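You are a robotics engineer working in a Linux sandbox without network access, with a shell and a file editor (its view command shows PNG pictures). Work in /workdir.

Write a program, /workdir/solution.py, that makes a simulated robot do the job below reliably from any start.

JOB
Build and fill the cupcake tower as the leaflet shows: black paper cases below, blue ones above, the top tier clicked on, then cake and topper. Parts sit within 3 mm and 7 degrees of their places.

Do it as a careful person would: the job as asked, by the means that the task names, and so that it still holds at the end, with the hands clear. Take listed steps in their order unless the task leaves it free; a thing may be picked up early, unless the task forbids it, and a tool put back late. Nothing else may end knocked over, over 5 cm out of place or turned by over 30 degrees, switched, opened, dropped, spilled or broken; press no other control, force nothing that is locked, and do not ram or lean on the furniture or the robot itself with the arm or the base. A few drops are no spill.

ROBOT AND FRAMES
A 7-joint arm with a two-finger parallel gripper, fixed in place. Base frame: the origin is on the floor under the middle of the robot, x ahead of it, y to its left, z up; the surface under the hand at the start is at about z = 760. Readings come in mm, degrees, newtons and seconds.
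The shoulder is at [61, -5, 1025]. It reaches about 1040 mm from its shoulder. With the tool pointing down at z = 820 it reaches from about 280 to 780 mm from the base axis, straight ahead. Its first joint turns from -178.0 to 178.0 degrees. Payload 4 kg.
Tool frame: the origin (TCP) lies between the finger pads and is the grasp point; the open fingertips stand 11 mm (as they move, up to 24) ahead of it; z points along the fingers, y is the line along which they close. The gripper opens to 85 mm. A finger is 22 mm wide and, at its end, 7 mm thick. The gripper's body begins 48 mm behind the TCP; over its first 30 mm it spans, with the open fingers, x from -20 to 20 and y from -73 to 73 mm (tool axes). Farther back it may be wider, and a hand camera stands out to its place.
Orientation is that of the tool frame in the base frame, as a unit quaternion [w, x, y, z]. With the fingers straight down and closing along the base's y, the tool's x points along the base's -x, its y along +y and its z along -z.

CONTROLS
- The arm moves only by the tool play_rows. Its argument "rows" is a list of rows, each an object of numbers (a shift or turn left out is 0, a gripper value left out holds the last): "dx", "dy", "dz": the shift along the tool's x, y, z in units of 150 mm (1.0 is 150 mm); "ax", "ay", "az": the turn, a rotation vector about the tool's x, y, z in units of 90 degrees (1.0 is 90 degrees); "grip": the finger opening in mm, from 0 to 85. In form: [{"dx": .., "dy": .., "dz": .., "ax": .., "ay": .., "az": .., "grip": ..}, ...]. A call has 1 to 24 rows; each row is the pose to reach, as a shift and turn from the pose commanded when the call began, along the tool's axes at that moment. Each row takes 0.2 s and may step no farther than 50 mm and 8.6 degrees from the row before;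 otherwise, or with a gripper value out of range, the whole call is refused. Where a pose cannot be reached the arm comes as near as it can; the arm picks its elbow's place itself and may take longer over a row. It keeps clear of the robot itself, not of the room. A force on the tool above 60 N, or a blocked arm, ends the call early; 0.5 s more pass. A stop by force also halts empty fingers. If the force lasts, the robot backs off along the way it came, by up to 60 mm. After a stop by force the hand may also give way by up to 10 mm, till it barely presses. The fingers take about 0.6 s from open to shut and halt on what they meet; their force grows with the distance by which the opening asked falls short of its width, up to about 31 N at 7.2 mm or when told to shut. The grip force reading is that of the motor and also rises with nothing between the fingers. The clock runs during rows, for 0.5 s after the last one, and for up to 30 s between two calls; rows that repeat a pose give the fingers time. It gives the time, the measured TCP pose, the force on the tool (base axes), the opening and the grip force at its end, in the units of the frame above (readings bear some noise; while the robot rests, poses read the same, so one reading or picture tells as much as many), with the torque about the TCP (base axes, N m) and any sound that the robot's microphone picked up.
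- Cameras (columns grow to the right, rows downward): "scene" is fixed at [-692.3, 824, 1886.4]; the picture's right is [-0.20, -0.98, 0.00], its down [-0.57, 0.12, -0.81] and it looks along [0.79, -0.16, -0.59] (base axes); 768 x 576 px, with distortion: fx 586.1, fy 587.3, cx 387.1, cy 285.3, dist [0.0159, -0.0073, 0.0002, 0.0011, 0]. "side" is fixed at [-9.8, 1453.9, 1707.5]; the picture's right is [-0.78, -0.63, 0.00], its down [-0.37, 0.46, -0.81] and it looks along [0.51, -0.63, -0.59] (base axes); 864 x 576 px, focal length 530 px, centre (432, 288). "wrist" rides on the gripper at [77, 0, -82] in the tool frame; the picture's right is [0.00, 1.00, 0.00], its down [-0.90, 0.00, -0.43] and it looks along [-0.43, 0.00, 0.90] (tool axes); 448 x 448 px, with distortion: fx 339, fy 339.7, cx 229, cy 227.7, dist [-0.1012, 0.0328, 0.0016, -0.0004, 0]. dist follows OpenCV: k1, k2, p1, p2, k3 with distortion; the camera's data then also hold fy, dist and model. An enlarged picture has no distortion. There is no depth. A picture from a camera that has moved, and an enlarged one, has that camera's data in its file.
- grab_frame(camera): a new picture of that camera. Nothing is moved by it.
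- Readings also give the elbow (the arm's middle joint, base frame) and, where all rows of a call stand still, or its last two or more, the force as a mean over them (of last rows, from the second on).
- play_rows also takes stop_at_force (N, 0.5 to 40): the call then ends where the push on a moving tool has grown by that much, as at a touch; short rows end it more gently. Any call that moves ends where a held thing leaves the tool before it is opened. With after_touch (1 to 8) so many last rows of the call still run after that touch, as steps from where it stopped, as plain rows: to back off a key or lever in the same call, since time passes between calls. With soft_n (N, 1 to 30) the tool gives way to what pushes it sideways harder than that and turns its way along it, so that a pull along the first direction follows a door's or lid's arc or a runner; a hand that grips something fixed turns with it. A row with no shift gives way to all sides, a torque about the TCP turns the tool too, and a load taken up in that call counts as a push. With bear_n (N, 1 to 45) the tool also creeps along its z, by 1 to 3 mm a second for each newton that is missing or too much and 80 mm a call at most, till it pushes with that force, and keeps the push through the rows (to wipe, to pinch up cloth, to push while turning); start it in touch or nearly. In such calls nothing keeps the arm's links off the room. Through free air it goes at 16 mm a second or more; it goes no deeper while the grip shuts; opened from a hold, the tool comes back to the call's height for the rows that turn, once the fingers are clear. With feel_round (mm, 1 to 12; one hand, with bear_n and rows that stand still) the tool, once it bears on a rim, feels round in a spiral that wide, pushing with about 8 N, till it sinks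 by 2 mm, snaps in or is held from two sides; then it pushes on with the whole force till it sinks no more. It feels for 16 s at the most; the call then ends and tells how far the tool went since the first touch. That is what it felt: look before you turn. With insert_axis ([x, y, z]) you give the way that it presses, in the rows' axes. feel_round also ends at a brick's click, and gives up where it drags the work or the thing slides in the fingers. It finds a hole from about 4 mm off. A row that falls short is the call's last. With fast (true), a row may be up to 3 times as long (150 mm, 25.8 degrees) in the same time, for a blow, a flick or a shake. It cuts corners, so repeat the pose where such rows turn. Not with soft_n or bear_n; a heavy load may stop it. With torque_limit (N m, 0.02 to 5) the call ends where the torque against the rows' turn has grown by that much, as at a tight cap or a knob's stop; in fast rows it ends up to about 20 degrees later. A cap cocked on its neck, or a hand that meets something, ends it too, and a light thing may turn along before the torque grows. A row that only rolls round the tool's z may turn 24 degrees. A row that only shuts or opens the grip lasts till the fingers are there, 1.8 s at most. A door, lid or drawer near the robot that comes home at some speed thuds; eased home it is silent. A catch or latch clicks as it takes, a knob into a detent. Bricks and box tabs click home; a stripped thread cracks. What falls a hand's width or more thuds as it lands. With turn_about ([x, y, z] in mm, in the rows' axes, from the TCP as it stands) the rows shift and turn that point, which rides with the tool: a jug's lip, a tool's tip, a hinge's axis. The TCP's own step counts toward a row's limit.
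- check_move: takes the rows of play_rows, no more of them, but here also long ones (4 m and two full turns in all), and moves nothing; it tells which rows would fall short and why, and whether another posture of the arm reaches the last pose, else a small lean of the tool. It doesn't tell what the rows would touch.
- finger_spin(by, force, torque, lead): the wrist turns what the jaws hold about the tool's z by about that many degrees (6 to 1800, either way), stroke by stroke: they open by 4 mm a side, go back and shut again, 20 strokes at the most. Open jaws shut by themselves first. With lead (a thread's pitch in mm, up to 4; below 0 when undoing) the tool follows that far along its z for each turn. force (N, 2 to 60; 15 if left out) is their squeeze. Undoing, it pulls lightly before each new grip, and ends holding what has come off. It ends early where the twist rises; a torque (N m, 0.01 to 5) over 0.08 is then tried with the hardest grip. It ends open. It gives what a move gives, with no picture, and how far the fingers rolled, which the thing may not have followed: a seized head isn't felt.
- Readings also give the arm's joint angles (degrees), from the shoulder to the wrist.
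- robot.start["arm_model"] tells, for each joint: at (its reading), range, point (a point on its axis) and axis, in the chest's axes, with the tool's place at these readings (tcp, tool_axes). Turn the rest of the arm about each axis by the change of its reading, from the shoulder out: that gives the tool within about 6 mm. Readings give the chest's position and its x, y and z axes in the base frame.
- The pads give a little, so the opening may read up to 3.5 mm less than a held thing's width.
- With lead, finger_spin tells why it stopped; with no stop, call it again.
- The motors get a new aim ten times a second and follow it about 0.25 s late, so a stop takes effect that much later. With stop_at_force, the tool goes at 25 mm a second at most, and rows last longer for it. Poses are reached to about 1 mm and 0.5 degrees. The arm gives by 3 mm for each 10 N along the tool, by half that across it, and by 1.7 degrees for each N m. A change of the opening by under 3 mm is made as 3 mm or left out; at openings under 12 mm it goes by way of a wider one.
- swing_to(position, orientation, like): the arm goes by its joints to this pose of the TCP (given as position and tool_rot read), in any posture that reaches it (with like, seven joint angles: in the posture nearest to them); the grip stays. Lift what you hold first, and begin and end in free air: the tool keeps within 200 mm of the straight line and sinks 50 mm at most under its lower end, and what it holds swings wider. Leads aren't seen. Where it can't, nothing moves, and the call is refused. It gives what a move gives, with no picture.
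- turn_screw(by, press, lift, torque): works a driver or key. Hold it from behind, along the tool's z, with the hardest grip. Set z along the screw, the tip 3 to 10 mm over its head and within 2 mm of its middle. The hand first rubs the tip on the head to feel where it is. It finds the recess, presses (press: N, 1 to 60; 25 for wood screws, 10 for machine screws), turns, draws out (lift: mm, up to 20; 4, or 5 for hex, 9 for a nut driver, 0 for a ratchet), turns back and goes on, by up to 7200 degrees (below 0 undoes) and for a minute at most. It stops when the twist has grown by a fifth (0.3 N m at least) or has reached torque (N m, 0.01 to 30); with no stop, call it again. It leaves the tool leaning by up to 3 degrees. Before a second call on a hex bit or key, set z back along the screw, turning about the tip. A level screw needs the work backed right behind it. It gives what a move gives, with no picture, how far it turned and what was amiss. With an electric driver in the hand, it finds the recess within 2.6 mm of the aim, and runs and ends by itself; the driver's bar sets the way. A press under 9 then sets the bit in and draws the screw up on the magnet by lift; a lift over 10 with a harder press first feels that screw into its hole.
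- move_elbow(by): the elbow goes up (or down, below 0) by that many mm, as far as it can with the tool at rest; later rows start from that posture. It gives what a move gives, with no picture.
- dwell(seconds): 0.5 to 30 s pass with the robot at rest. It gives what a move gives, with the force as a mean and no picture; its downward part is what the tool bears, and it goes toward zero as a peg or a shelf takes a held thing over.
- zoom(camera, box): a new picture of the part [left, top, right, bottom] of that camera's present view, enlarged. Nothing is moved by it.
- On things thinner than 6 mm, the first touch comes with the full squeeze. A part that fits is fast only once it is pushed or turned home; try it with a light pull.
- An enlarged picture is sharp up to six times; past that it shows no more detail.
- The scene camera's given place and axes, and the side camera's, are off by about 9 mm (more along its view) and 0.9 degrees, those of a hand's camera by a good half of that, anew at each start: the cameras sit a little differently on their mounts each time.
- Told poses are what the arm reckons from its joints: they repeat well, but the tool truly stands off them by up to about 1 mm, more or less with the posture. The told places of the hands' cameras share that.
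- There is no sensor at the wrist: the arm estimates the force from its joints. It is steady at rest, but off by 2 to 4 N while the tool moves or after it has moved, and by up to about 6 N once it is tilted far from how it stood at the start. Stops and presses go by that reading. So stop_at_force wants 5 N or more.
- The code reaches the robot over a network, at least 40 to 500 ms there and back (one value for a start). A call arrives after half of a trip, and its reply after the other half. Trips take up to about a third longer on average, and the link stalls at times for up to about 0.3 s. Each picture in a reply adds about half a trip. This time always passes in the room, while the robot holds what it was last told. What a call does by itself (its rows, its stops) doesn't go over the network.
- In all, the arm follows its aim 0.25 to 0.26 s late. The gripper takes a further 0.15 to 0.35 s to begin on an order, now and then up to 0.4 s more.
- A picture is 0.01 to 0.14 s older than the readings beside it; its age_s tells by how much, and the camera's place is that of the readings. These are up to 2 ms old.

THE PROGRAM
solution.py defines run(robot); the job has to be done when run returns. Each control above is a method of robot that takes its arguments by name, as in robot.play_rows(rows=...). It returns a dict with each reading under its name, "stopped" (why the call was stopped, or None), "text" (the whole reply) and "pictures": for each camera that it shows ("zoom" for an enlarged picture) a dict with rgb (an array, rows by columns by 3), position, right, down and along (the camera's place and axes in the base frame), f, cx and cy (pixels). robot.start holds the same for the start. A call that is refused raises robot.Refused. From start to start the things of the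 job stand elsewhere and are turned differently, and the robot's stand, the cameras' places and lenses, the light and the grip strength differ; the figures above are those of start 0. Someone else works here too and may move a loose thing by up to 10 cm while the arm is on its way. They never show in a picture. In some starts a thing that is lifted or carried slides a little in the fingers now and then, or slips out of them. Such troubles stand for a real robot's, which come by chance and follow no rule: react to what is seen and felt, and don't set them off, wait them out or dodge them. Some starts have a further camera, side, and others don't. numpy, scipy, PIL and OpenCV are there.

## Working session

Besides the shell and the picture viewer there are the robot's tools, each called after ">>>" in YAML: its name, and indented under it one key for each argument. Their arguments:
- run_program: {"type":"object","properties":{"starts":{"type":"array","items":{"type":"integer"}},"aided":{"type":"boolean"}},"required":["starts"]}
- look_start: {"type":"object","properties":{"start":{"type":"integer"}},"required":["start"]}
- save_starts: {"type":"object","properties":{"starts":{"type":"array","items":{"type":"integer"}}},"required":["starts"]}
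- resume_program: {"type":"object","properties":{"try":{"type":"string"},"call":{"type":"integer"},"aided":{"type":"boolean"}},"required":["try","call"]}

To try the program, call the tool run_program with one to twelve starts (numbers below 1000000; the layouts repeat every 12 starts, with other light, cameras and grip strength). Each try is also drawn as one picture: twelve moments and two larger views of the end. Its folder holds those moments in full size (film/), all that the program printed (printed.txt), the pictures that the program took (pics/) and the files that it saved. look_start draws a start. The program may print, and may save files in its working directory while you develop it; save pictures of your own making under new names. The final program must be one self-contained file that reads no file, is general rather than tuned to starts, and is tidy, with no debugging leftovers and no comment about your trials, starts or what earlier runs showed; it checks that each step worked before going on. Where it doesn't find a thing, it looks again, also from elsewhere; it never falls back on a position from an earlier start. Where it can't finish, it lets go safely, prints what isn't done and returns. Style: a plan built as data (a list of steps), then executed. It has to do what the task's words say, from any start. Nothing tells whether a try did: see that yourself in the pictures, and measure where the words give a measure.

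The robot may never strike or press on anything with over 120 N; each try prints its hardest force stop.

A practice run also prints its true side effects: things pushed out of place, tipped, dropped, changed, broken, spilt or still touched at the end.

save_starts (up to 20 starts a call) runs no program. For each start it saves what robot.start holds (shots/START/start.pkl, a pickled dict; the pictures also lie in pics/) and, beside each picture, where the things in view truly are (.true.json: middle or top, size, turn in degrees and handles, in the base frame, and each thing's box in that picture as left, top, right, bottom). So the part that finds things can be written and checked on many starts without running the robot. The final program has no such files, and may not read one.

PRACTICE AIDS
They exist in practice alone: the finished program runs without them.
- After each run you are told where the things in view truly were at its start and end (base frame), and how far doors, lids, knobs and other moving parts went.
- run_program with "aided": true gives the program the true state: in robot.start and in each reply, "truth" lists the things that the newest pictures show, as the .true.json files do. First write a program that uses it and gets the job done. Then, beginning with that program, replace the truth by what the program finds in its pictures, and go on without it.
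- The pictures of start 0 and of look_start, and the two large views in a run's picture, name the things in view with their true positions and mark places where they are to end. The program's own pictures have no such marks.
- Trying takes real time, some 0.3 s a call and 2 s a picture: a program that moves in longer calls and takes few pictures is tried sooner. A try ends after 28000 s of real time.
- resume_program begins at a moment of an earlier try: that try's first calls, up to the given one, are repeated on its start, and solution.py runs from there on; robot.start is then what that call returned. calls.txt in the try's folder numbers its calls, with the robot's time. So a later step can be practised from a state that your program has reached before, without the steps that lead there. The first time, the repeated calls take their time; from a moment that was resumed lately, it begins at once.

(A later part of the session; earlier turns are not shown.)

```bash
cd /workdir && wc -l src/*.py *.py && cat build.py dev.py exp5.py
```

```text
    91 src/a_geom.py
    73 src/b_shape.py
   110 src/c_kinds.py
   138 src/d_view.py
    57 src/e_fit.py
   143 src/f_find.py
   211 src/g_arm.py
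   137 src/h_eyes.py
   271 src/i_build.py
     4 build.py
    31 dev.py
    18 exp1.py
    69 exp2.py
    14 exp3.py
    26 exp4.py
     9 exp5.py
    51 explib.py
    36 fake.py
    15 lg.py
    17 m2.py
    71 measure.py
    10 mont.py
    36 o1.py
    22 o2.py
    20 o3.py
     8 o4.py
    14 o5.py
     4 o6.py
    24 o7.py
    11 o8.py
    11 o9.py
    34 off.py
   967 solution.py
  2753 total
import glob,sys
s=''.join(open(f).read() for f in sorted(glob.glob('/workdir/src/*.py')))
for f in sys.argv[1:]: s+='\n\n'+open(f).read()
open('/workdir/solution.py','w').write(s.rstrip()+'\n')
# ---- development helpers (not part of the final program)
import pickle, time as _time
_LOG=[]
def P(*a):
    with open('log.txt','a') as f: f.write(' '.join(str(x) for x in a)+'\n')
class Spy:
    """logs every call and keeps the pictures"""
    def __init__(s,robot): s._r=robot; s.start=robot.start; s.Refused=robot.Refused; s.state=robot.start; s.truth=robot.start.get('truth'); s.n=0
    def __getattr__(s,name):
        def call(**kw):
            r=getattr(s._r,name)(**kw); s.n+=1
            if r.get('truth'): s.truth=r['truth']
            if 'position' in r:
                s.state=r
                extra=[l for l in r['text'].split('\n') if l.split(':')[0] not in ('clock','position','tool_rot','ft_force','ft_torque','opening','grip_force','joint angles','elbow','chest position','chest axes') and not l.startswith('joints allow')]
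                o={k:v for k,v in kw.items() if k!='rows'}
                g=kw['rows'][-1].get('grip') if 'rows' in kw else None
                P('  #%d'%s.n,name[:4],len(kw.get('rows',[])),'g=%.1f'%g if g is not None else '',o or '',r['clock'],r['position'],'j',[int(round(x)) for x in r['joint angles']],'F',r['ft_force'],'o',r['opening'],r['grip_force'],r['stopped'] or '',extra or '')
            elif r['pictures']:
                pic=list(r['pictures'].values())[0]
                _LOG.append(dict(n=s.n,tag=TAG[0],pic=pic,state={k:v for k,v in s.state.items() if k not in('pictures','truth','arm_model')},truth=r.get('truth')))
                P('  #%d'%s.n,'pic',len(_LOG)-1,TAG[0],kw.get('box'))
            else: P('  #%d'%s.n,name,r['text'][:200])
            return r
        return call
    def save(s): pickle.dump(_LOG,open('log.pkl','wb'))
TAG=['']
def sh(T): return f'{T[:3,3].round(1)} y{bearing(T[:3,0]):.1f} t{tilt_of(T):.1f}'
def DEBUG(what,name,T,T0,met,rt):
    D=inv(T0)@T; P(what,name[-12:],sh(T),'d',(T[:3,3]-T0[:3,3]).round(1),turn_of(T@inv(T0)).round(1),'met %.2f rate %.2f'%(met,rt))
def dump(b): pickle.dump(dict(mount=b.eyes.mount,white=b.eyes.white,table=b.room.table,cloth=b.room.cloth,things=[(t.kind.name,t.pose) for t in b.room.things]),open('state.pkl','wb'))
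def run(robot):
    robot=Spy(robot); plan=make_plan(); b=Builder(robot,plan)
    try:
        for i,step in enumerate(plan):
            if i in (4,5,6,7,11,12): continue
            P('=== step',i,step.kind.name); b.do(step)
            if i==0: dump(b)
    except Trouble as e: P('TROUBLE',e); print('TROUBLE',e)
    finally: robot.save()
```

```bash
cd /workdir && cat src/a_geom.py src/b_shape.py src/c_kinds.py
```

```text
import itertools
from collections import Counter
from dataclasses import dataclass, field
from functools import cached_property

import cv2
import numpy as np
from scipy.ndimage import distance_transform_edt, gaussian_filter1d, map_coordinates
from scipy.spatial.transform import Rotation

# ---------------------------------------------------------------- poses (4 x 4; mm, degrees)

X, Y, Z = np.eye(3)


def pose(at=(0, 0, 0), turn=(0, 0, 0)):
    """A pose from a place and a rotation vector."""
    T = np.eye(4)
    T[:3, :3] = Rotation.from_rotvec(np.asarray(turn, float), degrees=True).as_matrix()
    T[:3, 3] = at
    return T


def spin(angle):
    return pose(turn=Z * angle)


def placed(T, at):
    """The orientation of T at another place."""
    T = T.copy()
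    T[:3, 3] = at
    return T


def raised(T, height):
    return placed(T, T[:3, 3] + Z * height)


def inv(T):
    return np.linalg.inv(T)


def apply(T, points):
    return np.asarray(points, float) @ T[:3, :3].T + T[:3, 3]


def turn_of(T):
    return Rotation.from_matrix(T[:3, :3]).as_rotvec(degrees=True)


def norm(v):
    return np.linalg.norm(v, axis=-1)


def unit(v):
    return v / np.maximum(norm(v), 1e-9)[..., None]


def angle_between(a, b):
    return np.degrees(np.arctan2(norm(np.cross(a, b)), np.sum(a * b, axis=-1)))


def tilt_of(T):
    return angle_between(T[:3, 2], Z)


def bearing(v):
    return np.degrees(np.arctan2(v[1], v[0]))


def heading(angle):
    angle = np.radians(angle)
    return np.stack([np.cos(angle), np.sin(angle), np.zeros_like(angle)], -1)


def wrap(angle, period=360.0):
    return (angle + period / 2) % period - period / 2


def aligned(T, axis):
    """T turned the shortest way, in place, so that its z lies along the axis."""
    turn = unit(np.cross(T[:3, 2], axis) + 1e-9 * T[:3, 0]) * angle_between(T[:3, 2], axis)
    return placed(pose(turn=turn) @ T, T[:3, 3])


def outside(*gaps):
    """Distance to a body from the distances to its square-set faces."""
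    gaps = np.stack(gaps)
    return np.sqrt(np.sum(np.maximum(gaps, 0) ** 2, 0)) + np.minimum(gaps.max(0), 0)


# ---------------------------------------------------------------- shapes

WHITE, RED, SKY, NAVY, BLACK, TAN, FLORAL, SHADE, BACKGROUND, CLOTH, UNKNOWN, TRIM = range(12)
PAINT = np.array([(225, 220, 215), (205, 35, 35), (130, 180, 210), (25, 30, 75), (35, 30, 35), (235, 195, 125),
                  (95, 125, 180), (150, 145, 140), (110, 120, 125), (15, 60, 145), (0, 0, 0), (0, 0, 0)], float)


class Lathe:
    """A turned surface: corners (radius, height, colour of the stretch that follows), about the z of a frame."""

    def __init__(self, corners, frame=np.eye(4), holes=(), stripes=0):
        corners = np.array(corners, float)
        self.corners, self.colours = corners[:, :2], corners[:-1, 2].astype(int)
        self.frame, self.into = frame, inv(frame)
        self.holes, self.stripes = holes, stripes

    def cast(self, eye, rays):
        """Distance to the first hit of each ray, and the colour there."""
        o, d = apply(self.into, eye), (rays @ self.into[:3, :3].T)[:, None, :]
        start, step = self.corners[:-1], np.diff(self.corners, axis=0)
        nr, nz = unit(step)[:, 1], -unit(step)[:, 0]
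        level = nr * start[:, 0] + nz * start[:, 1]
        rest = level - nz * o[2]
        a = nr ** 2 * (d[..., 0] ** 2 + d[..., 1] ** 2) - (nz * d[..., 2]) ** 2
        b = nr ** 2 * (o[0] * d[..., 0] + o[1] * d[..., 1]) + rest * nz * d[..., 2]
        c = nr ** 2 * (o[0] ** 2 + o[1] ** 2) - rest ** 2
        root = np.sqrt(np.maximum(b * b - a * c, 0))
        t = np.stack([-b - root, -b + root]) / np.where(np.abs(a) < 1e-12, 1e-12, a)
        x, y, z = (o[k] + t * d[..., k] for k in range(3))
        r = np.hypot(x, y)
        share = ((r - start[:, 0]) * step[:, 0] + (z - start[:, 1]) * step[:, 1]) / norm(step) ** 2
        hit = (t > 0) & (share >= 0) & (share <= 1) & (np.abs(nr * r + nz * z - level) < 1e-2)
        for hx, hy, radius in self.holes:
            hit &= np.hypot(x - hx, y - hy) > radius
        t = np.where(hit, t, np.inf).min(axis=0)
        depth, colour = t.min(axis=1), self.colours[t.argmin(axis=1)]
        if self.stripes:
            p = o + np.where(np.isfinite(depth), depth, 0)[:, None] * d[:, 0]
            sector = np.floor(np.arctan2(p[:, 1], p[:, 0]) * self.stripes / np.pi)
            colour = np.where(sector % 2 == 1, RED, colour)
        return depth, colour

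    def edges(self, eye, spacing):
        """Where edges may show from the eye: rows of (place along the profile, azimuth, runs round the axis)."""
        o, rows = apply(self.into, eye), []
        for i, (r, z) in enumerate(self.corners):
            count = int(min(2 * np.pi * r / spacing, 120))
            rows += [(i, 2 * np.pi * k / count, 1) for k in range(count)]
        for i, (start, step) in enumerate(zip(self.corners, np.diff(self.corners, axis=0))):
            if abs(step[1]) > 1e-6:
                reach = (start[0] + step[0] / step[1] * (o[2] - start[1])) / max(np.hypot(o[0], o[1]), 1e-6)
                count = int(round(norm(step) / spacing)) * (abs(reach) < 1)
                rows += [(i + (k + .5) / count, np.arctan2(o[1], o[0]) + side * np.arccos(reach), 0)
                         for k in range(count) for side in (-1, 1)]
            if self.stripes:
                rows += [(i + .5, k * np.pi / self.stripes, 0) for k in range(2 * self.stripes)]
        return np.array(rows).reshape(-1, 3)

    def points(self, along, azimuth):
        r, z = (np.interp(along, np.arange(len(self.corners)), column) for column in self.corners.T)
        return apply(self.frame, np.stack([r * np.cos(azimuth), r * np.sin(azimuth), z], -1))


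def cast(lathes, T, eye, rays):
    """First hits of rays on a shape that stands at T."""
    depth, colour = np.full(len(rays), np.inf), np.full(len(rays), BACKGROUND)
    eye, rays = apply(inv(T), eye), rays @ T[:3, :3]
    for lathe in lathes:
        d, c = lathe.cast(eye, rays)
        depth, colour = np.minimum(d, depth), np.where(d < depth, c, colour)
    return depth, colour


# ---------------------------------------------------------------- the parts (origin under the middle, z up)

WELL_RADIUS, WELL_DEPTH, PEG_SIDE, PEG_HEIGHT = 19.4, 5.0, 14.0, 12.0


@dataclass
class Hold:
    """Where the fingers take a part."""
    height: float
    width: float
    dip: float              # how far the fingertips reach past that height
    squeeze: float = 0.0    # the opening that is asked for; soft parts are held gently
    sides: tuple = None     # the turns about its axis from which it can be taken; None: any


@dataclass(eq=False)
class Kind:
    name: str
    lathes: list            # how it looks
    solids: list            # the room it takes: cylinders (radius, from height, to height)
    holds: tuple = ()
    rests: tuple = ()       # how else than upright it may rest: (tilt, height of the origin, turn about its axis)
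    yaws: tuple = (0,)      # the turns about its axis at which it looks different

    @property
    def height(self):
        return max(top for _, _, top in self.solids)

    @property
    def size(self):
        return np.hypot(max(radius for radius, _, _ in self.solids), self.height / 2)


@dataclass(eq=False)
class Thing:
    kind: Kind
    pose: np.ndarray
    seated: bool = False

    @property
    def middle(self):
        return apply(self.pose, Z * self.kind.height / 2)

    def distance(self, points):
        """How far the points are outside it."""
        p = apply(inv(self.pose), points)
        r = np.hypot(p[..., 0], p[..., 1])
        return np.min([outside(r - radius, np.abs(p[..., 2] - (low + high) / 2) - (high - low) / 2)
                       for radius, low, high in self.kind.solids], axis=0)

    def hull(self, margin=0.0):
        """Points all over it."""
        return apply(self.pose, [r * heading(a) + Z * z for radius, low, high in self.kind.solids
                                 for r in np.arange(radius + margin, 0, -22) for z in (low, (low + high) / 2, high + margin)
                                 for a in np.linspace(0, 360, max(6, int(r / 2.5)), endpoint=False)])


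def wells(count, radius, first):
    return [radius * heading(first + 360 / count * k) for k in range(count)]


def square_peg(height):
    return [(10, height, UNKNOWN), (10, height + PEG_HEIGHT, UNKNOWN), (0, height + PEG_HEIGHT, UNKNOWN)]


def plate(radius, low, high):
    return [(0, low, SHADE), (radius, low, RED), (radius, high, RED), (radius - .45, high, WHITE)]


def tier(radius, top, hub, places):
    body = plate(radius, top - 10, top) + [(16.5, top, UNKNOWN), (16.5, hub, UNKNOWN)] + square_peg(hub)
    well = [(0, top - WELL_DEPTH, SKY), (WELL_RADIUS, top - WELL_DEPTH, SHADE), (WELL_RADIUS, top, SHADE)]
    return [Lathe(body, holes=[(x, y, WELL_RADIUS) for x, y, _ in places])] + [Lathe(well, pose(p)) for p in places]


def pillar(name, band, peg):
    body = [(0, 0, SHADE), (16, 0, WHITE), (16, 16, WHITE), (13.5, 20.5, WHITE), (13.5, 26.1, band),
            (13.5, 42.1, WHITE), (13.5, 51.8, WHITE), (16, 56, WHITE), (16, 62.2, WHITE)]
    return Kind(name, [Lathe(body + peg)], [(16, 0, 62), (10, 62, peg[-1][1])], [Hold(59, 32, 19)], [(90, 16, 0)])


def cupcake(name, case, icing):
    body = [(0, 0, case), (17.8, 0, case), (22.6, 29.3, icing), (22.9, 31, icing), (20.5, 36, icing),
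            (17, 40, UNKNOWN), (21, 47, UNKNOWN), (19, 56, UNKNOWN), (12, 50, TRIM), (0, 50, TRIM)]
    return Kind(name, [Lathe(body)], [(23, 0, 40), (19, 40, 55)], [Hold(30, 45, 16, 36)], [(81, 17.5, 0)])


def life_ring():
    tube = [(14 + 4.2 * x, 4.2 * y, WHITE) for x, y, _ in heading(np.arange(15, 376, 30))]
    stick = [(0, 0, UNKNOWN), (1.7, 0, UNKNOWN), (1.7, 18, WHITE), (1.7, 33, WHITE)]
    return [Lathe(tube, pose(Z * 50, X * 90) @ spin(67.5), stripes=4), Lathe(stick)]


BOTTOM_WELLS, MIDDLE_WELLS = wells(6, 76.1, 0), wells(4, 52.1, 45)
BOTTOM = Kind("bottom tier", tier(104.65, 28, 36, BOTTOM_WELLS), [(105, 0, 28), (16, 28, 36), (10, 36, 48)], yaws=range(0, 60, 12))
MIDDLE = Kind("middle tier", tier(78.6, 10, 24, MIDDLE_WELLS), [(79, 0, 10), (16, 10, 24), (10, 24, 36)],
              [Hold(19, 32, 6)], yaws=range(0, 90, 15))
TOP = Kind("top tier", [Lathe(plate(42.5, 12, 20) + [(6.4, 20, WHITE), (6.4, 38, WHITE), (4.4, 40, WHITE), (0, 40, WHITE)])],
           [(16, 0, 12), (43, 12, 20), (6.4, 20, 40)], [Hold(33, 13, 10)], [(25, 0, 0)])
RED_PILLAR = pillar("red banded pillar", RED, square_peg(62.2))
BLUE_PILLAR = pillar("blue banded pillar", NAVY, [(6.6, 62.2, WHITE), (6.6, 69, WHITE), (4.6, 71.2, WHITE), (0, 71.2, WHITE)])
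CHOCOLATE = cupcake("cupcake in a black case", BLACK, TAN)
VANILLA = cupcake("cupcake in a blue case", FLORAL, WHITE)
CAKE = Kind("cake", [Lathe([(0, 0, UNKNOWN), (29.3, 0, UNKNOWN), (29.3, 5.5, UNKNOWN), (27.55, 5.5, WHITE), (27.55, 39, WHITE),
                            (26, 42.5, WHITE), (23, 44, WHITE), (2.55, 44, BLACK), (0, 44, BLACK)])],
            [(28.5, 0, 44)], [Hold(26, 55, 16, 45)], [(14, 3, 0), (90, 27.5, 0)])
TOPPER = Kind("topper", life_ring(), [(2, 0, 32), (18, 32, 68)],
              [Hold(50, 8.4, 14, sides=(0, 180)), Hold(50, 36.4, 2.5, sides=(90, 270))], [(86, 1.7, 90)], range(0, 180, 22))
```

```bash
cd /workdir && cat src/d_view.py src/e_fit.py src/f_find.py
```

```text
# ---------------------------------------------------------------- pictures

class View:
    """An enlarged (so undistorted) picture with its camera."""

    def __init__(self, picture, mount=np.eye(4), hidden=(), white=None):
        self.told = np.eye(4)
        axes = np.array([picture[k] for k in ("right", "down", "along")], float).T
        self.told[:3, :3], self.told[:3, 3] = Rotation.from_matrix(axes).as_matrix(), picture["position"]
        self.camera = self.told @ mount
        self.f, self.centre = picture["f"], np.array([picture["cx"], picture["cy"]])
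        self.rgb = np.ascontiguousarray(picture["rgb"])
        self.white = self.palest() if white is None else white
        self.open = np.zeros(self.rgb.shape[:2], np.uint8)
        self.open[3:-3, 3:-3] = 1
        for corners in hidden:
            self.open[self.covered(corners)] = 0

    def covered(self, corners):
        """The pixels on which the convex body with these corners lies."""
        hull = cv2.convexHull(np.int32(np.clip(self.project(corners), -2e4, 2e4)))
        return cv2.fillConvexPoly(np.zeros(self.open.shape, np.uint8), hull, 1) > 0

    @property
    def eye(self):
        return self.camera[:3, 3]

    def project(self, points, camera=None):
        p = apply(inv(self.camera if camera is None else camera), points)
        return self.centre + self.f * p[..., :2] / np.maximum(p[..., 2:], 1.0)

    def rays(self, pixels):
        d = (pixels - self.centre) / self.f
        return unit(np.concatenate([d, np.ones_like(d[..., :1])], -1)) @ self.camera[:3, :3].T

    def index(self, pixels):
        h, w = self.open.shape
        return np.clip(pixels[..., 1] + .5, 0, h - 1).astype(int), np.clip(pixels[..., 0] + .5, 0, w - 1).astype(int)

    def shows(self, pixels):
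        return self.open[self.index(pixels)] > 0

    def colours(self, pixels):
        where = [pixels[..., 1], pixels[..., 0]]
        return np.stack([map_coordinates(self.rgb[..., k], where, np.float32, order=1, mode="nearest")
                         for k in range(3)], -1)

    def palest(self):
        """The colour cast, from the palest pixels that aren't burnt out."""
        rgb = self.rgb[::3, ::3].reshape(-1, 3)
        rgb = rgb[rgb.max(axis=1) < 250]
        white = rgb[rgb.min(axis=1) >= np.percentile(rgb.min(axis=1), 90)].mean(axis=0) + 1
        return white / white.max()

    @cached_property
    def likeness(self):
        """For each pixel and each colour of the shapes, how alike they are (0 to 255); also for cloth and wood."""
        r, g, b = np.moveaxis(cv2.GaussianBlur(self.rgb, (0, 0), .9) / self.white.astype(np.float32) + 12, -1, 0)
        light = np.maximum(np.maximum(r, g), b)
        warm, green = (r - b) / light, (g - (r + b) / 2) / light

        def ramp(value, none, full):
            return np.clip((value - none) / (full - none), 0, 1)

        def near(mask):
            return ramp(cv2.GaussianBlur(mask, (0, 0), 4), 0, .12)

        like = {WHITE: ramp(warm, -.3, -.15) * ramp(warm, .33, .2) * ramp(light, 85, 125) * ramp(green, -.15, -.07),
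                RED: ramp(green, -.04, -.13) * ramp(warm, .1, .3),
                SKY: ramp(warm, -.65, -.55) * ramp(warm, -.12, -.22) * ramp(green, -.04, -.01) * ramp(light, 80, 115),
                NAVY: ramp(light, 165, 115) * ramp(warm, .3, .15) * ramp(green, 0, -.04),
                BLACK: ramp(light, 135, 90) * ramp(warm, -.45, -.15),
                FLORAL: ramp(warm, -.72, -.58) * ramp(warm, .12, -.05) * ramp(light, 40, 65),
                TAN: ramp(warm, .17, .3) * ramp(green, -.13, -.06) * ramp(light, 65, 95),
                CLOTH: ramp(warm, -.45, -.6)}
        like[BACKGROUND] = np.maximum(like[CLOTH], like[TAN])
        like[UNKNOWN] = near(ramp(like[BACKGROUND], .5, .2))
        like[TRIM] = near(like[RED]) * near(ramp(light, 125, 85) * (1 - like[RED]) * (1 - like[CLOTH]))
        return np.stack([np.uint8(255 * like.get(colour, 0 * light)) for colour in range(len(PAINT))], -1)


def trace(view, lathes, T, others, pixels):
    """What the model shows at the pixels: distance to the shape, and colour; UNKNOWN where others are in front."""
    rays = view.rays(pixels)
    depth, colour = cast(lathes, T, view.eye, rays)
    own = np.isfinite(depth)
    nearest = depth
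    for other in others:
        d, c = cast(other.kind.lathes, other.pose, view.eye, rays)
        colour, own = np.where(d < nearest, c, colour), own & (d >= nearest)
        nearest = np.minimum(d, nearest)
    return nearest, np.where(view.shows(pixels), colour, UNKNOWN), own


def outline(view, lathes, T, others=(), spacing=2.0):
    """The edges that a shape at T should show: points on the shape, pixels, normals, colour steps."""
    eye = apply(inv(T), view.eye)
    rows = [lathe.edges(eye, spacing) for lathe in lathes]
    points = np.vstack([lathe.points(e[:, 0], e[:, 1]) for lathe, e in zip(lathes, rows)])
    onward = np.vstack([lathe.points(e[:, 0] + .01 * (1 - e[:, 2]), e[:, 1] + .01 * e[:, 2])
                        for lathe, e in zip(lathes, rows)])
    pixels = view.project(apply(T, points))
    normals = unit(view.project(apply(T, onward)) - pixels)[:, ::-1] * [1, -1]
    distance = norm(points - eye)
    scale = (view.f / distance)[:, None]
    keep = view.shows(pixels) & (trace(view, lathes, T, others, pixels)[0] > distance - 1.5)
    points, pixels, normals, scale = points[keep], pixels[keep], normals[keep], scale[keep]
    (a, far_a), (b, far_b) = ([trace(view, lathes, T, others, pixels + side * gap * scale * normals)[1]
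                               for gap in (.06, .8)] for side in (1, -1))
    for side, colours in ((1, (a, far_a)), (-1, (b, far_b))):
        cloth = view.likeness[(*view.index(pixels + side * (spacing + 1) * scale * normals), CLOTH)] > 128
        for colour in colours:
            colour[cloth & (colour == BACKGROUND)] = CLOTH
    near_step, far_step = PAINT[a] - PAINT[b], PAINT[far_a] - PAINT[far_b]
    step = (near_step + far_step) / 2
    good = (np.max([a, b, far_a, far_b], axis=0) < UNKNOWN) & (np.minimum(norm(near_step), norm(far_step)) > 70)
    good &= angle_between(near_step, far_step) < 42
    return points[good], pixels[good], normals[good], unit(step[good]), scale[good, 0]


def find_edges(view, pixels, normals, steps, scale, reach):
    """Searches across each expected edge; gives the offset (pixels) and the strength of the best step in colour."""
    half = max(reach * np.median(scale), 2.5)
    pitch = max(half / 16, .5)
    offsets = np.arange(-int(half / pitch) - 6, int(half / pitch) + 7) * pitch
    along = normals[:, ::-1] * [1, -1] * np.maximum(.5 * scale, 1)[:, None]
    lines = pixels[:, None] + offsets[:, None] * normals[:, None]
    profile = sum(view.colours(lines + k * along[:, None]) for k in (-1, 0, 1)) / 3
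    width = max(1.0, 1.5 * pitch) / pitch
    slope = gaussian_filter1d(np.einsum("nkc,nc->nk", profile, steps), width, order=1, mode="nearest") * width * 2.5
    peaks = (slope >= np.roll(slope, 1, 1)) & (slope >= np.roll(slope, -1, 1)) & (np.abs(offsets) <= half)
    rated = np.where(peaks & view.shows(lines), np.minimum(slope, 90 + .2 * slope), 0) * np.exp(-(offsets / half) ** 2)
    best, n = np.clip(rated.argmax(axis=1), 1, len(offsets) - 2), np.arange(len(pixels))
    low, mid, high = slope[n, best - 1], slope[n, best], slope[n, best + 1]
    shift = np.clip(.5 * (high - low) / np.maximum(2 * mid - low - high, 1e-6), -1, 1)
    return offsets[best] + shift * pitch, np.where(rated[n, best] > 0, mid, 0)


def nudged(T, frame, change):
    """T shifted and turned by six numbers along the axes, and about the origin, of a frame."""
    return frame @ pose(change[:3], change[3:6]) @ inv(frame) @ T


def fit(views, lathes, T, frame, slack, reaches, others=(), mount=None):
    """Moves a shape until its edges meet those in the views.

    slack: how far each of the six numbers of the change is expected to go. With a mount, the camera's place
    on the hand is fitted too. Gives the pose, the share of the expected edges that were met, and the mount.
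    """
    slack = np.r_[slack, [8, 8, 12, 1, 1, 1] if mount is not None else []]
    free, change, met = slack > 0, np.zeros(len(slack)), 0.0

    def spread(values):
        full = np.zeros(len(slack))
        full[free] = values * slack[free]
        return full

    def camera(view, change):
        return view.camera if mount is None else view.told @ mount @ pose(change[6:9], change[9:])

    for reach in reaches:
        matches = []
        for view in views:
            view.camera = camera(view, change)
            points, pixels, normals, steps, scale = outline(view, lathes, nudged(T, frame, change), others,
                                                            max(1.5, reach * .6))
            if len(points):
                offset, strength = find_edges(view, pixels, normals, steps, scale, reach)
                matches.append((view, points, pixels + offset[:, None] * normals, normals, scale, strength > 16))
        if sum(m[-1].sum() for m in matches) < 8:
            return nudged(T, frame, change), 0.0, mount
        seen = np.concatenate([m[-1] for m in matches])

        def misses(values):
            change = spread(values)
            S = nudged(T, frame, change)
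            return np.concatenate([np.sum((view.project(apply(S, points), camera(view, change)) - found) * normals, 1) / scale
                                   for view, points, found, normals, scale, _ in matches])

        values, noise = change[free] / slack[free], max(reach / 4, .2)
        for _ in range(5):
            miss = misses(values)
            J = np.stack([(misses(values + 1e-3 * e) - miss) * 1e3 for e in np.eye(len(values))], 1)
            weight = seen / (1 + (miss / noise) ** 2) / (3 * noise) ** 2
            values = values - np.linalg.solve(J.T * weight @ J + np.eye(len(values)), J.T * weight @ miss + values)
        change = spread(values)
        tolerance = np.concatenate([.45 + .6 / m[4] for m in matches])
        met = np.mean(seen & (np.abs(misses(values)) < tolerance))
    if mount is not None:
        for view in views:
            view.camera = camera(view, change)
        mount = mount @ pose(change[6:9], change[9:])
    return nudged(T, frame, change), met, mount


# ---------------------------------------------------------------- finding the parts

def rate(views, kind, stance, places, ring=True, samples=17):
    """How well a part fits the colours of the views, from 0 to 1, with its middle over each of the places.

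    stance: its pose with the middle over the origin. ring: the table should show all round it.
    """
    hits, counts = np.zeros((2, len(places), len(PAINT)))
    middles = places + apply(stance, Z * kind.height / 2)
    steps = np.linspace(-1, 1, samples) * (kind.size + 6)
    square = np.stack(np.meshgrid(steps, steps), -1).reshape(-1, 2)
    for view in views:
        pixels = view.project(middles)
        depth = apply(inv(view.camera), middles)[:, 2]
        shown = np.flatnonzero(view.shows(pixels) & (depth > 60) & (view.f * kind.size / depth > 22))
        tiles = np.floor(pixels[shown] / (.2 * view.f)) @ [1, 1000]
        for tile in np.unique(tiles):
            group = shown[tiles == tile]
            model = group[norm(pixels[group] - pixels[group].mean(axis=0)).argmin()]
            offsets = square * view.f / depth[model] * norm(middles[model] - view.eye) / depth[model]
            colour = cast(kind.lathes, pose(places[model]) @ stance, view.eye, view.rays(pixels[model] + offsets))[1]
            near = cv2.dilate(np.uint8(colour != BACKGROUND).reshape(samples, -1), np.ones((1 + 2 * ring,) * 2)).ravel() > 0
            used = near & (colour != UNKNOWN) & (colour != SHADE)
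            index = view.index(pixels[group, None] + offsets[used])
            sort = np.eye(len(PAINT))[colour[used]]
            counts[group] += view.open[index] @ sort
            hits[group] += view.open[index] * (view.likeness[(*index, colour[used])] / 255) @ sort
    weight = counts / (counts + 4 + .06 * counts.sum(axis=1, keepdims=True))
    score = np.exp(np.sum(weight * np.log(.02 + hits / np.maximum(counts, 1)), 1) / np.maximum(weight.sum(axis=1), 1e-6))
    return score * (counts.sum(axis=1) > 25)


def share(views, points, colour):
    """How much the points look like the colour, as a mean over the views that show them."""
    total, count = np.zeros((2, *points.shape[:-1]))
    for view in views:
        index = view.index(view.project(points))
        total += view.open[index] * (view.likeness[(*index, colour)] / 255)
        count += view.open[index]
    return total / np.maximum(count, 1)


def stances(kind, upright):
    """The ways in which a part may rest with its middle over the origin."""
    if upright:
        return [spin(yaw) for yaw in kind.yaws]
    ways = [spin(yaw) @ pose(Z * height, Y * tilt) @ spin(roll)
            for tilt, height, roll in kind.rests for yaw in range(0, 360, 20 if tilt > 45 else 45)]
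    return [pose(apply(way, Z * kind.height / 2) * [-1, -1, 0]) @ way for way in ways]


def guesses(views, kind, places, upright, most):
    """The likeliest poses of a part over the places."""
    ways = stances(kind, upright)
    if ways:
        places = places[share(views, places + apply(ways[0], Z * kind.height * (.7 if upright else .5)), UNKNOWN) > .6]
    if not ways or not len(places):
        return []
    scores = np.array([rate(views, kind, way, places) for way in ways])
    best, found = scores.max(axis=0), []
    while len(found) < most and best.max() > .42:
        i = best.argmax()
        found.append(pose(places[i]) @ ways[scores[:, i].argmax()])
        best[norm(places - places[i]) < .8 * kind.size] = 0
    return found


def refine(views, kind, T, others, slack=(6, 6, 5, 6, 6, 10), reaches=(9, 5, 2.5, 1.2)):
    """A part's pose, fitted to the nearest views, and how sure that is, from 0 to 1."""
    middle = apply(T, Z * kind.height / 2)
    views = sorted((view for view in views if view.shows(view.project(middle))), key=lambda view: norm(view.eye - middle))[:4]
    others = [other for other in others if norm(other.middle - middle) < other.kind.size + kind.size + 40]
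    T, met, _ = fit(views, kind.lathes, T, placed(T, middle), np.array(slack) * [1, 1, 1, 1, 1, len(kind.yaws) > 1], reaches, others)
    return T, met


def overlap(a, b):
    return min(a.distance(b.hull()).min(), b.distance(a.hull()).min()) < -6 or norm(a.middle - b.middle) < 20


def find(views, kinds, places, known):
    """Looks for parts of these kinds: first for those that clearly stand upright, then for the others."""
    found, maybe = [], []
    for upright, needed in ((True, .62), (False, .35)):
        missing = Counter(kinds) - Counter(thing.kind for thing in found)
        for thing in known + found:
            places = places[thing.distance(places + Z * 15) > 5]
        for kind, count in missing.items():
            for T in guesses(views, kind, places, upright, count + 5):
                T, met = refine(views, kind, T, known + found)
                alike = rate(views, kind, T, np.zeros((1, 3)))[0]
                maybe.append((met * alike ** 2, met * (alike > .55), Thing(kind, T)))
        for _, met, thing in sorted(maybe, key=lambda entry: -entry[0]):
            if met > needed and missing[thing.kind] and not any(overlap(thing, other) for other in known + found):
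                found.append(thing)
                missing[thing.kind] -= 1
    return found


def peg_scores(views, T, yaws):
    """How strongly the edges of a square peg that stands at T show, for each turn of it."""
    half, top = PEG_SIDE / 2, PEG_HEIGHT
    s = np.linspace(-.8, .8, 9)[:, None]
    # each edge: its middle, half its length, and the normals of the two faces that meet there
    edges = [((half - 1.5, 0, top), Y * (half - 1.5), Z, X + Z), ((half, 0, top - 1.5), Y * half, X + Z, X),
             ((half, 0, 0), Y * half, X, X), ((half, half, top / 2 - .8), Z * (top / 2 - .8), X, Y)]
    scores = np.zeros(len(yaws))
    for view in views:
        scale = view.f / norm(view.eye - T[:3, 3])
        grey = np.log(cv2.GaussianBlur(view.rgb.mean(axis=2), (0, 0), max(.15 * scale, .7)) + 20)
        for i, yaw in enumerate(yaws):
            for side in range(4):
                S = T @ spin(yaw + 90 * side)
                eye = apply(inv(S), view.eye)
                for middle, run, *faces in edges:
                    line = view.project(apply(S, middle + s * run))
                    if max(unit(eye - middle) @ face for face in faces) > .05 and view.shows(line).all():
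                        normal = unit(line[-1] - line[0])[::-1] * [1, -1]
                        band = line[:, None] + np.linspace(-.75, .75, 7)[:, None] * scale * normal
                        profile = map_coordinates(grey, [band[..., 1], band[..., 0]], order=1)
                        step = np.abs(np.median(profile[:, 2:] - profile[:, :-2], axis=0)).max()
                        scores[i] += np.sqrt(step) * norm(line[-1] - line[0]) / scale
    return scores


def leaflet_foot(views, centre):
    """The table's frame, from the straight edge between cloth and paper behind the bottom tier; and how clear that is."""
    def step(along, normal, at):
        points = at + along
        return share(views, points - 4 * normal, CLOTH) * share(views, points + 4 * normal, WHITE)

    angles, distances = bearing(centre) + np.arange(-80, 80), np.arange(110, 300, 2.0)
    normals = heading(angles)[:, None, None]
    scores = step(np.cross(normals, Z) * np.arange(-130, 131, 10)[:, None], normals,
                  centre + normals * distances[:, None, None]).mean(axis=2)
    i, j = np.unravel_index(gaussian_filter1d(scores, 1).argmax(), scores.shape)
    table = pose(centre + heading(angles[i]) * distances[j], Z * (angles[i] - 90))
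    aside = np.arange(-360, 361, 4.0)
    paper = step(aside[:, None] * table[:3, 0], table[:3, 1], table[:3, 3]) - .3
    middle = aside[np.convolve(paper, np.ones(int(LEAFLET_WIDTH / 4)), "same").argmax()]
    return table @ pose(X * middle), scores[i, j]
```

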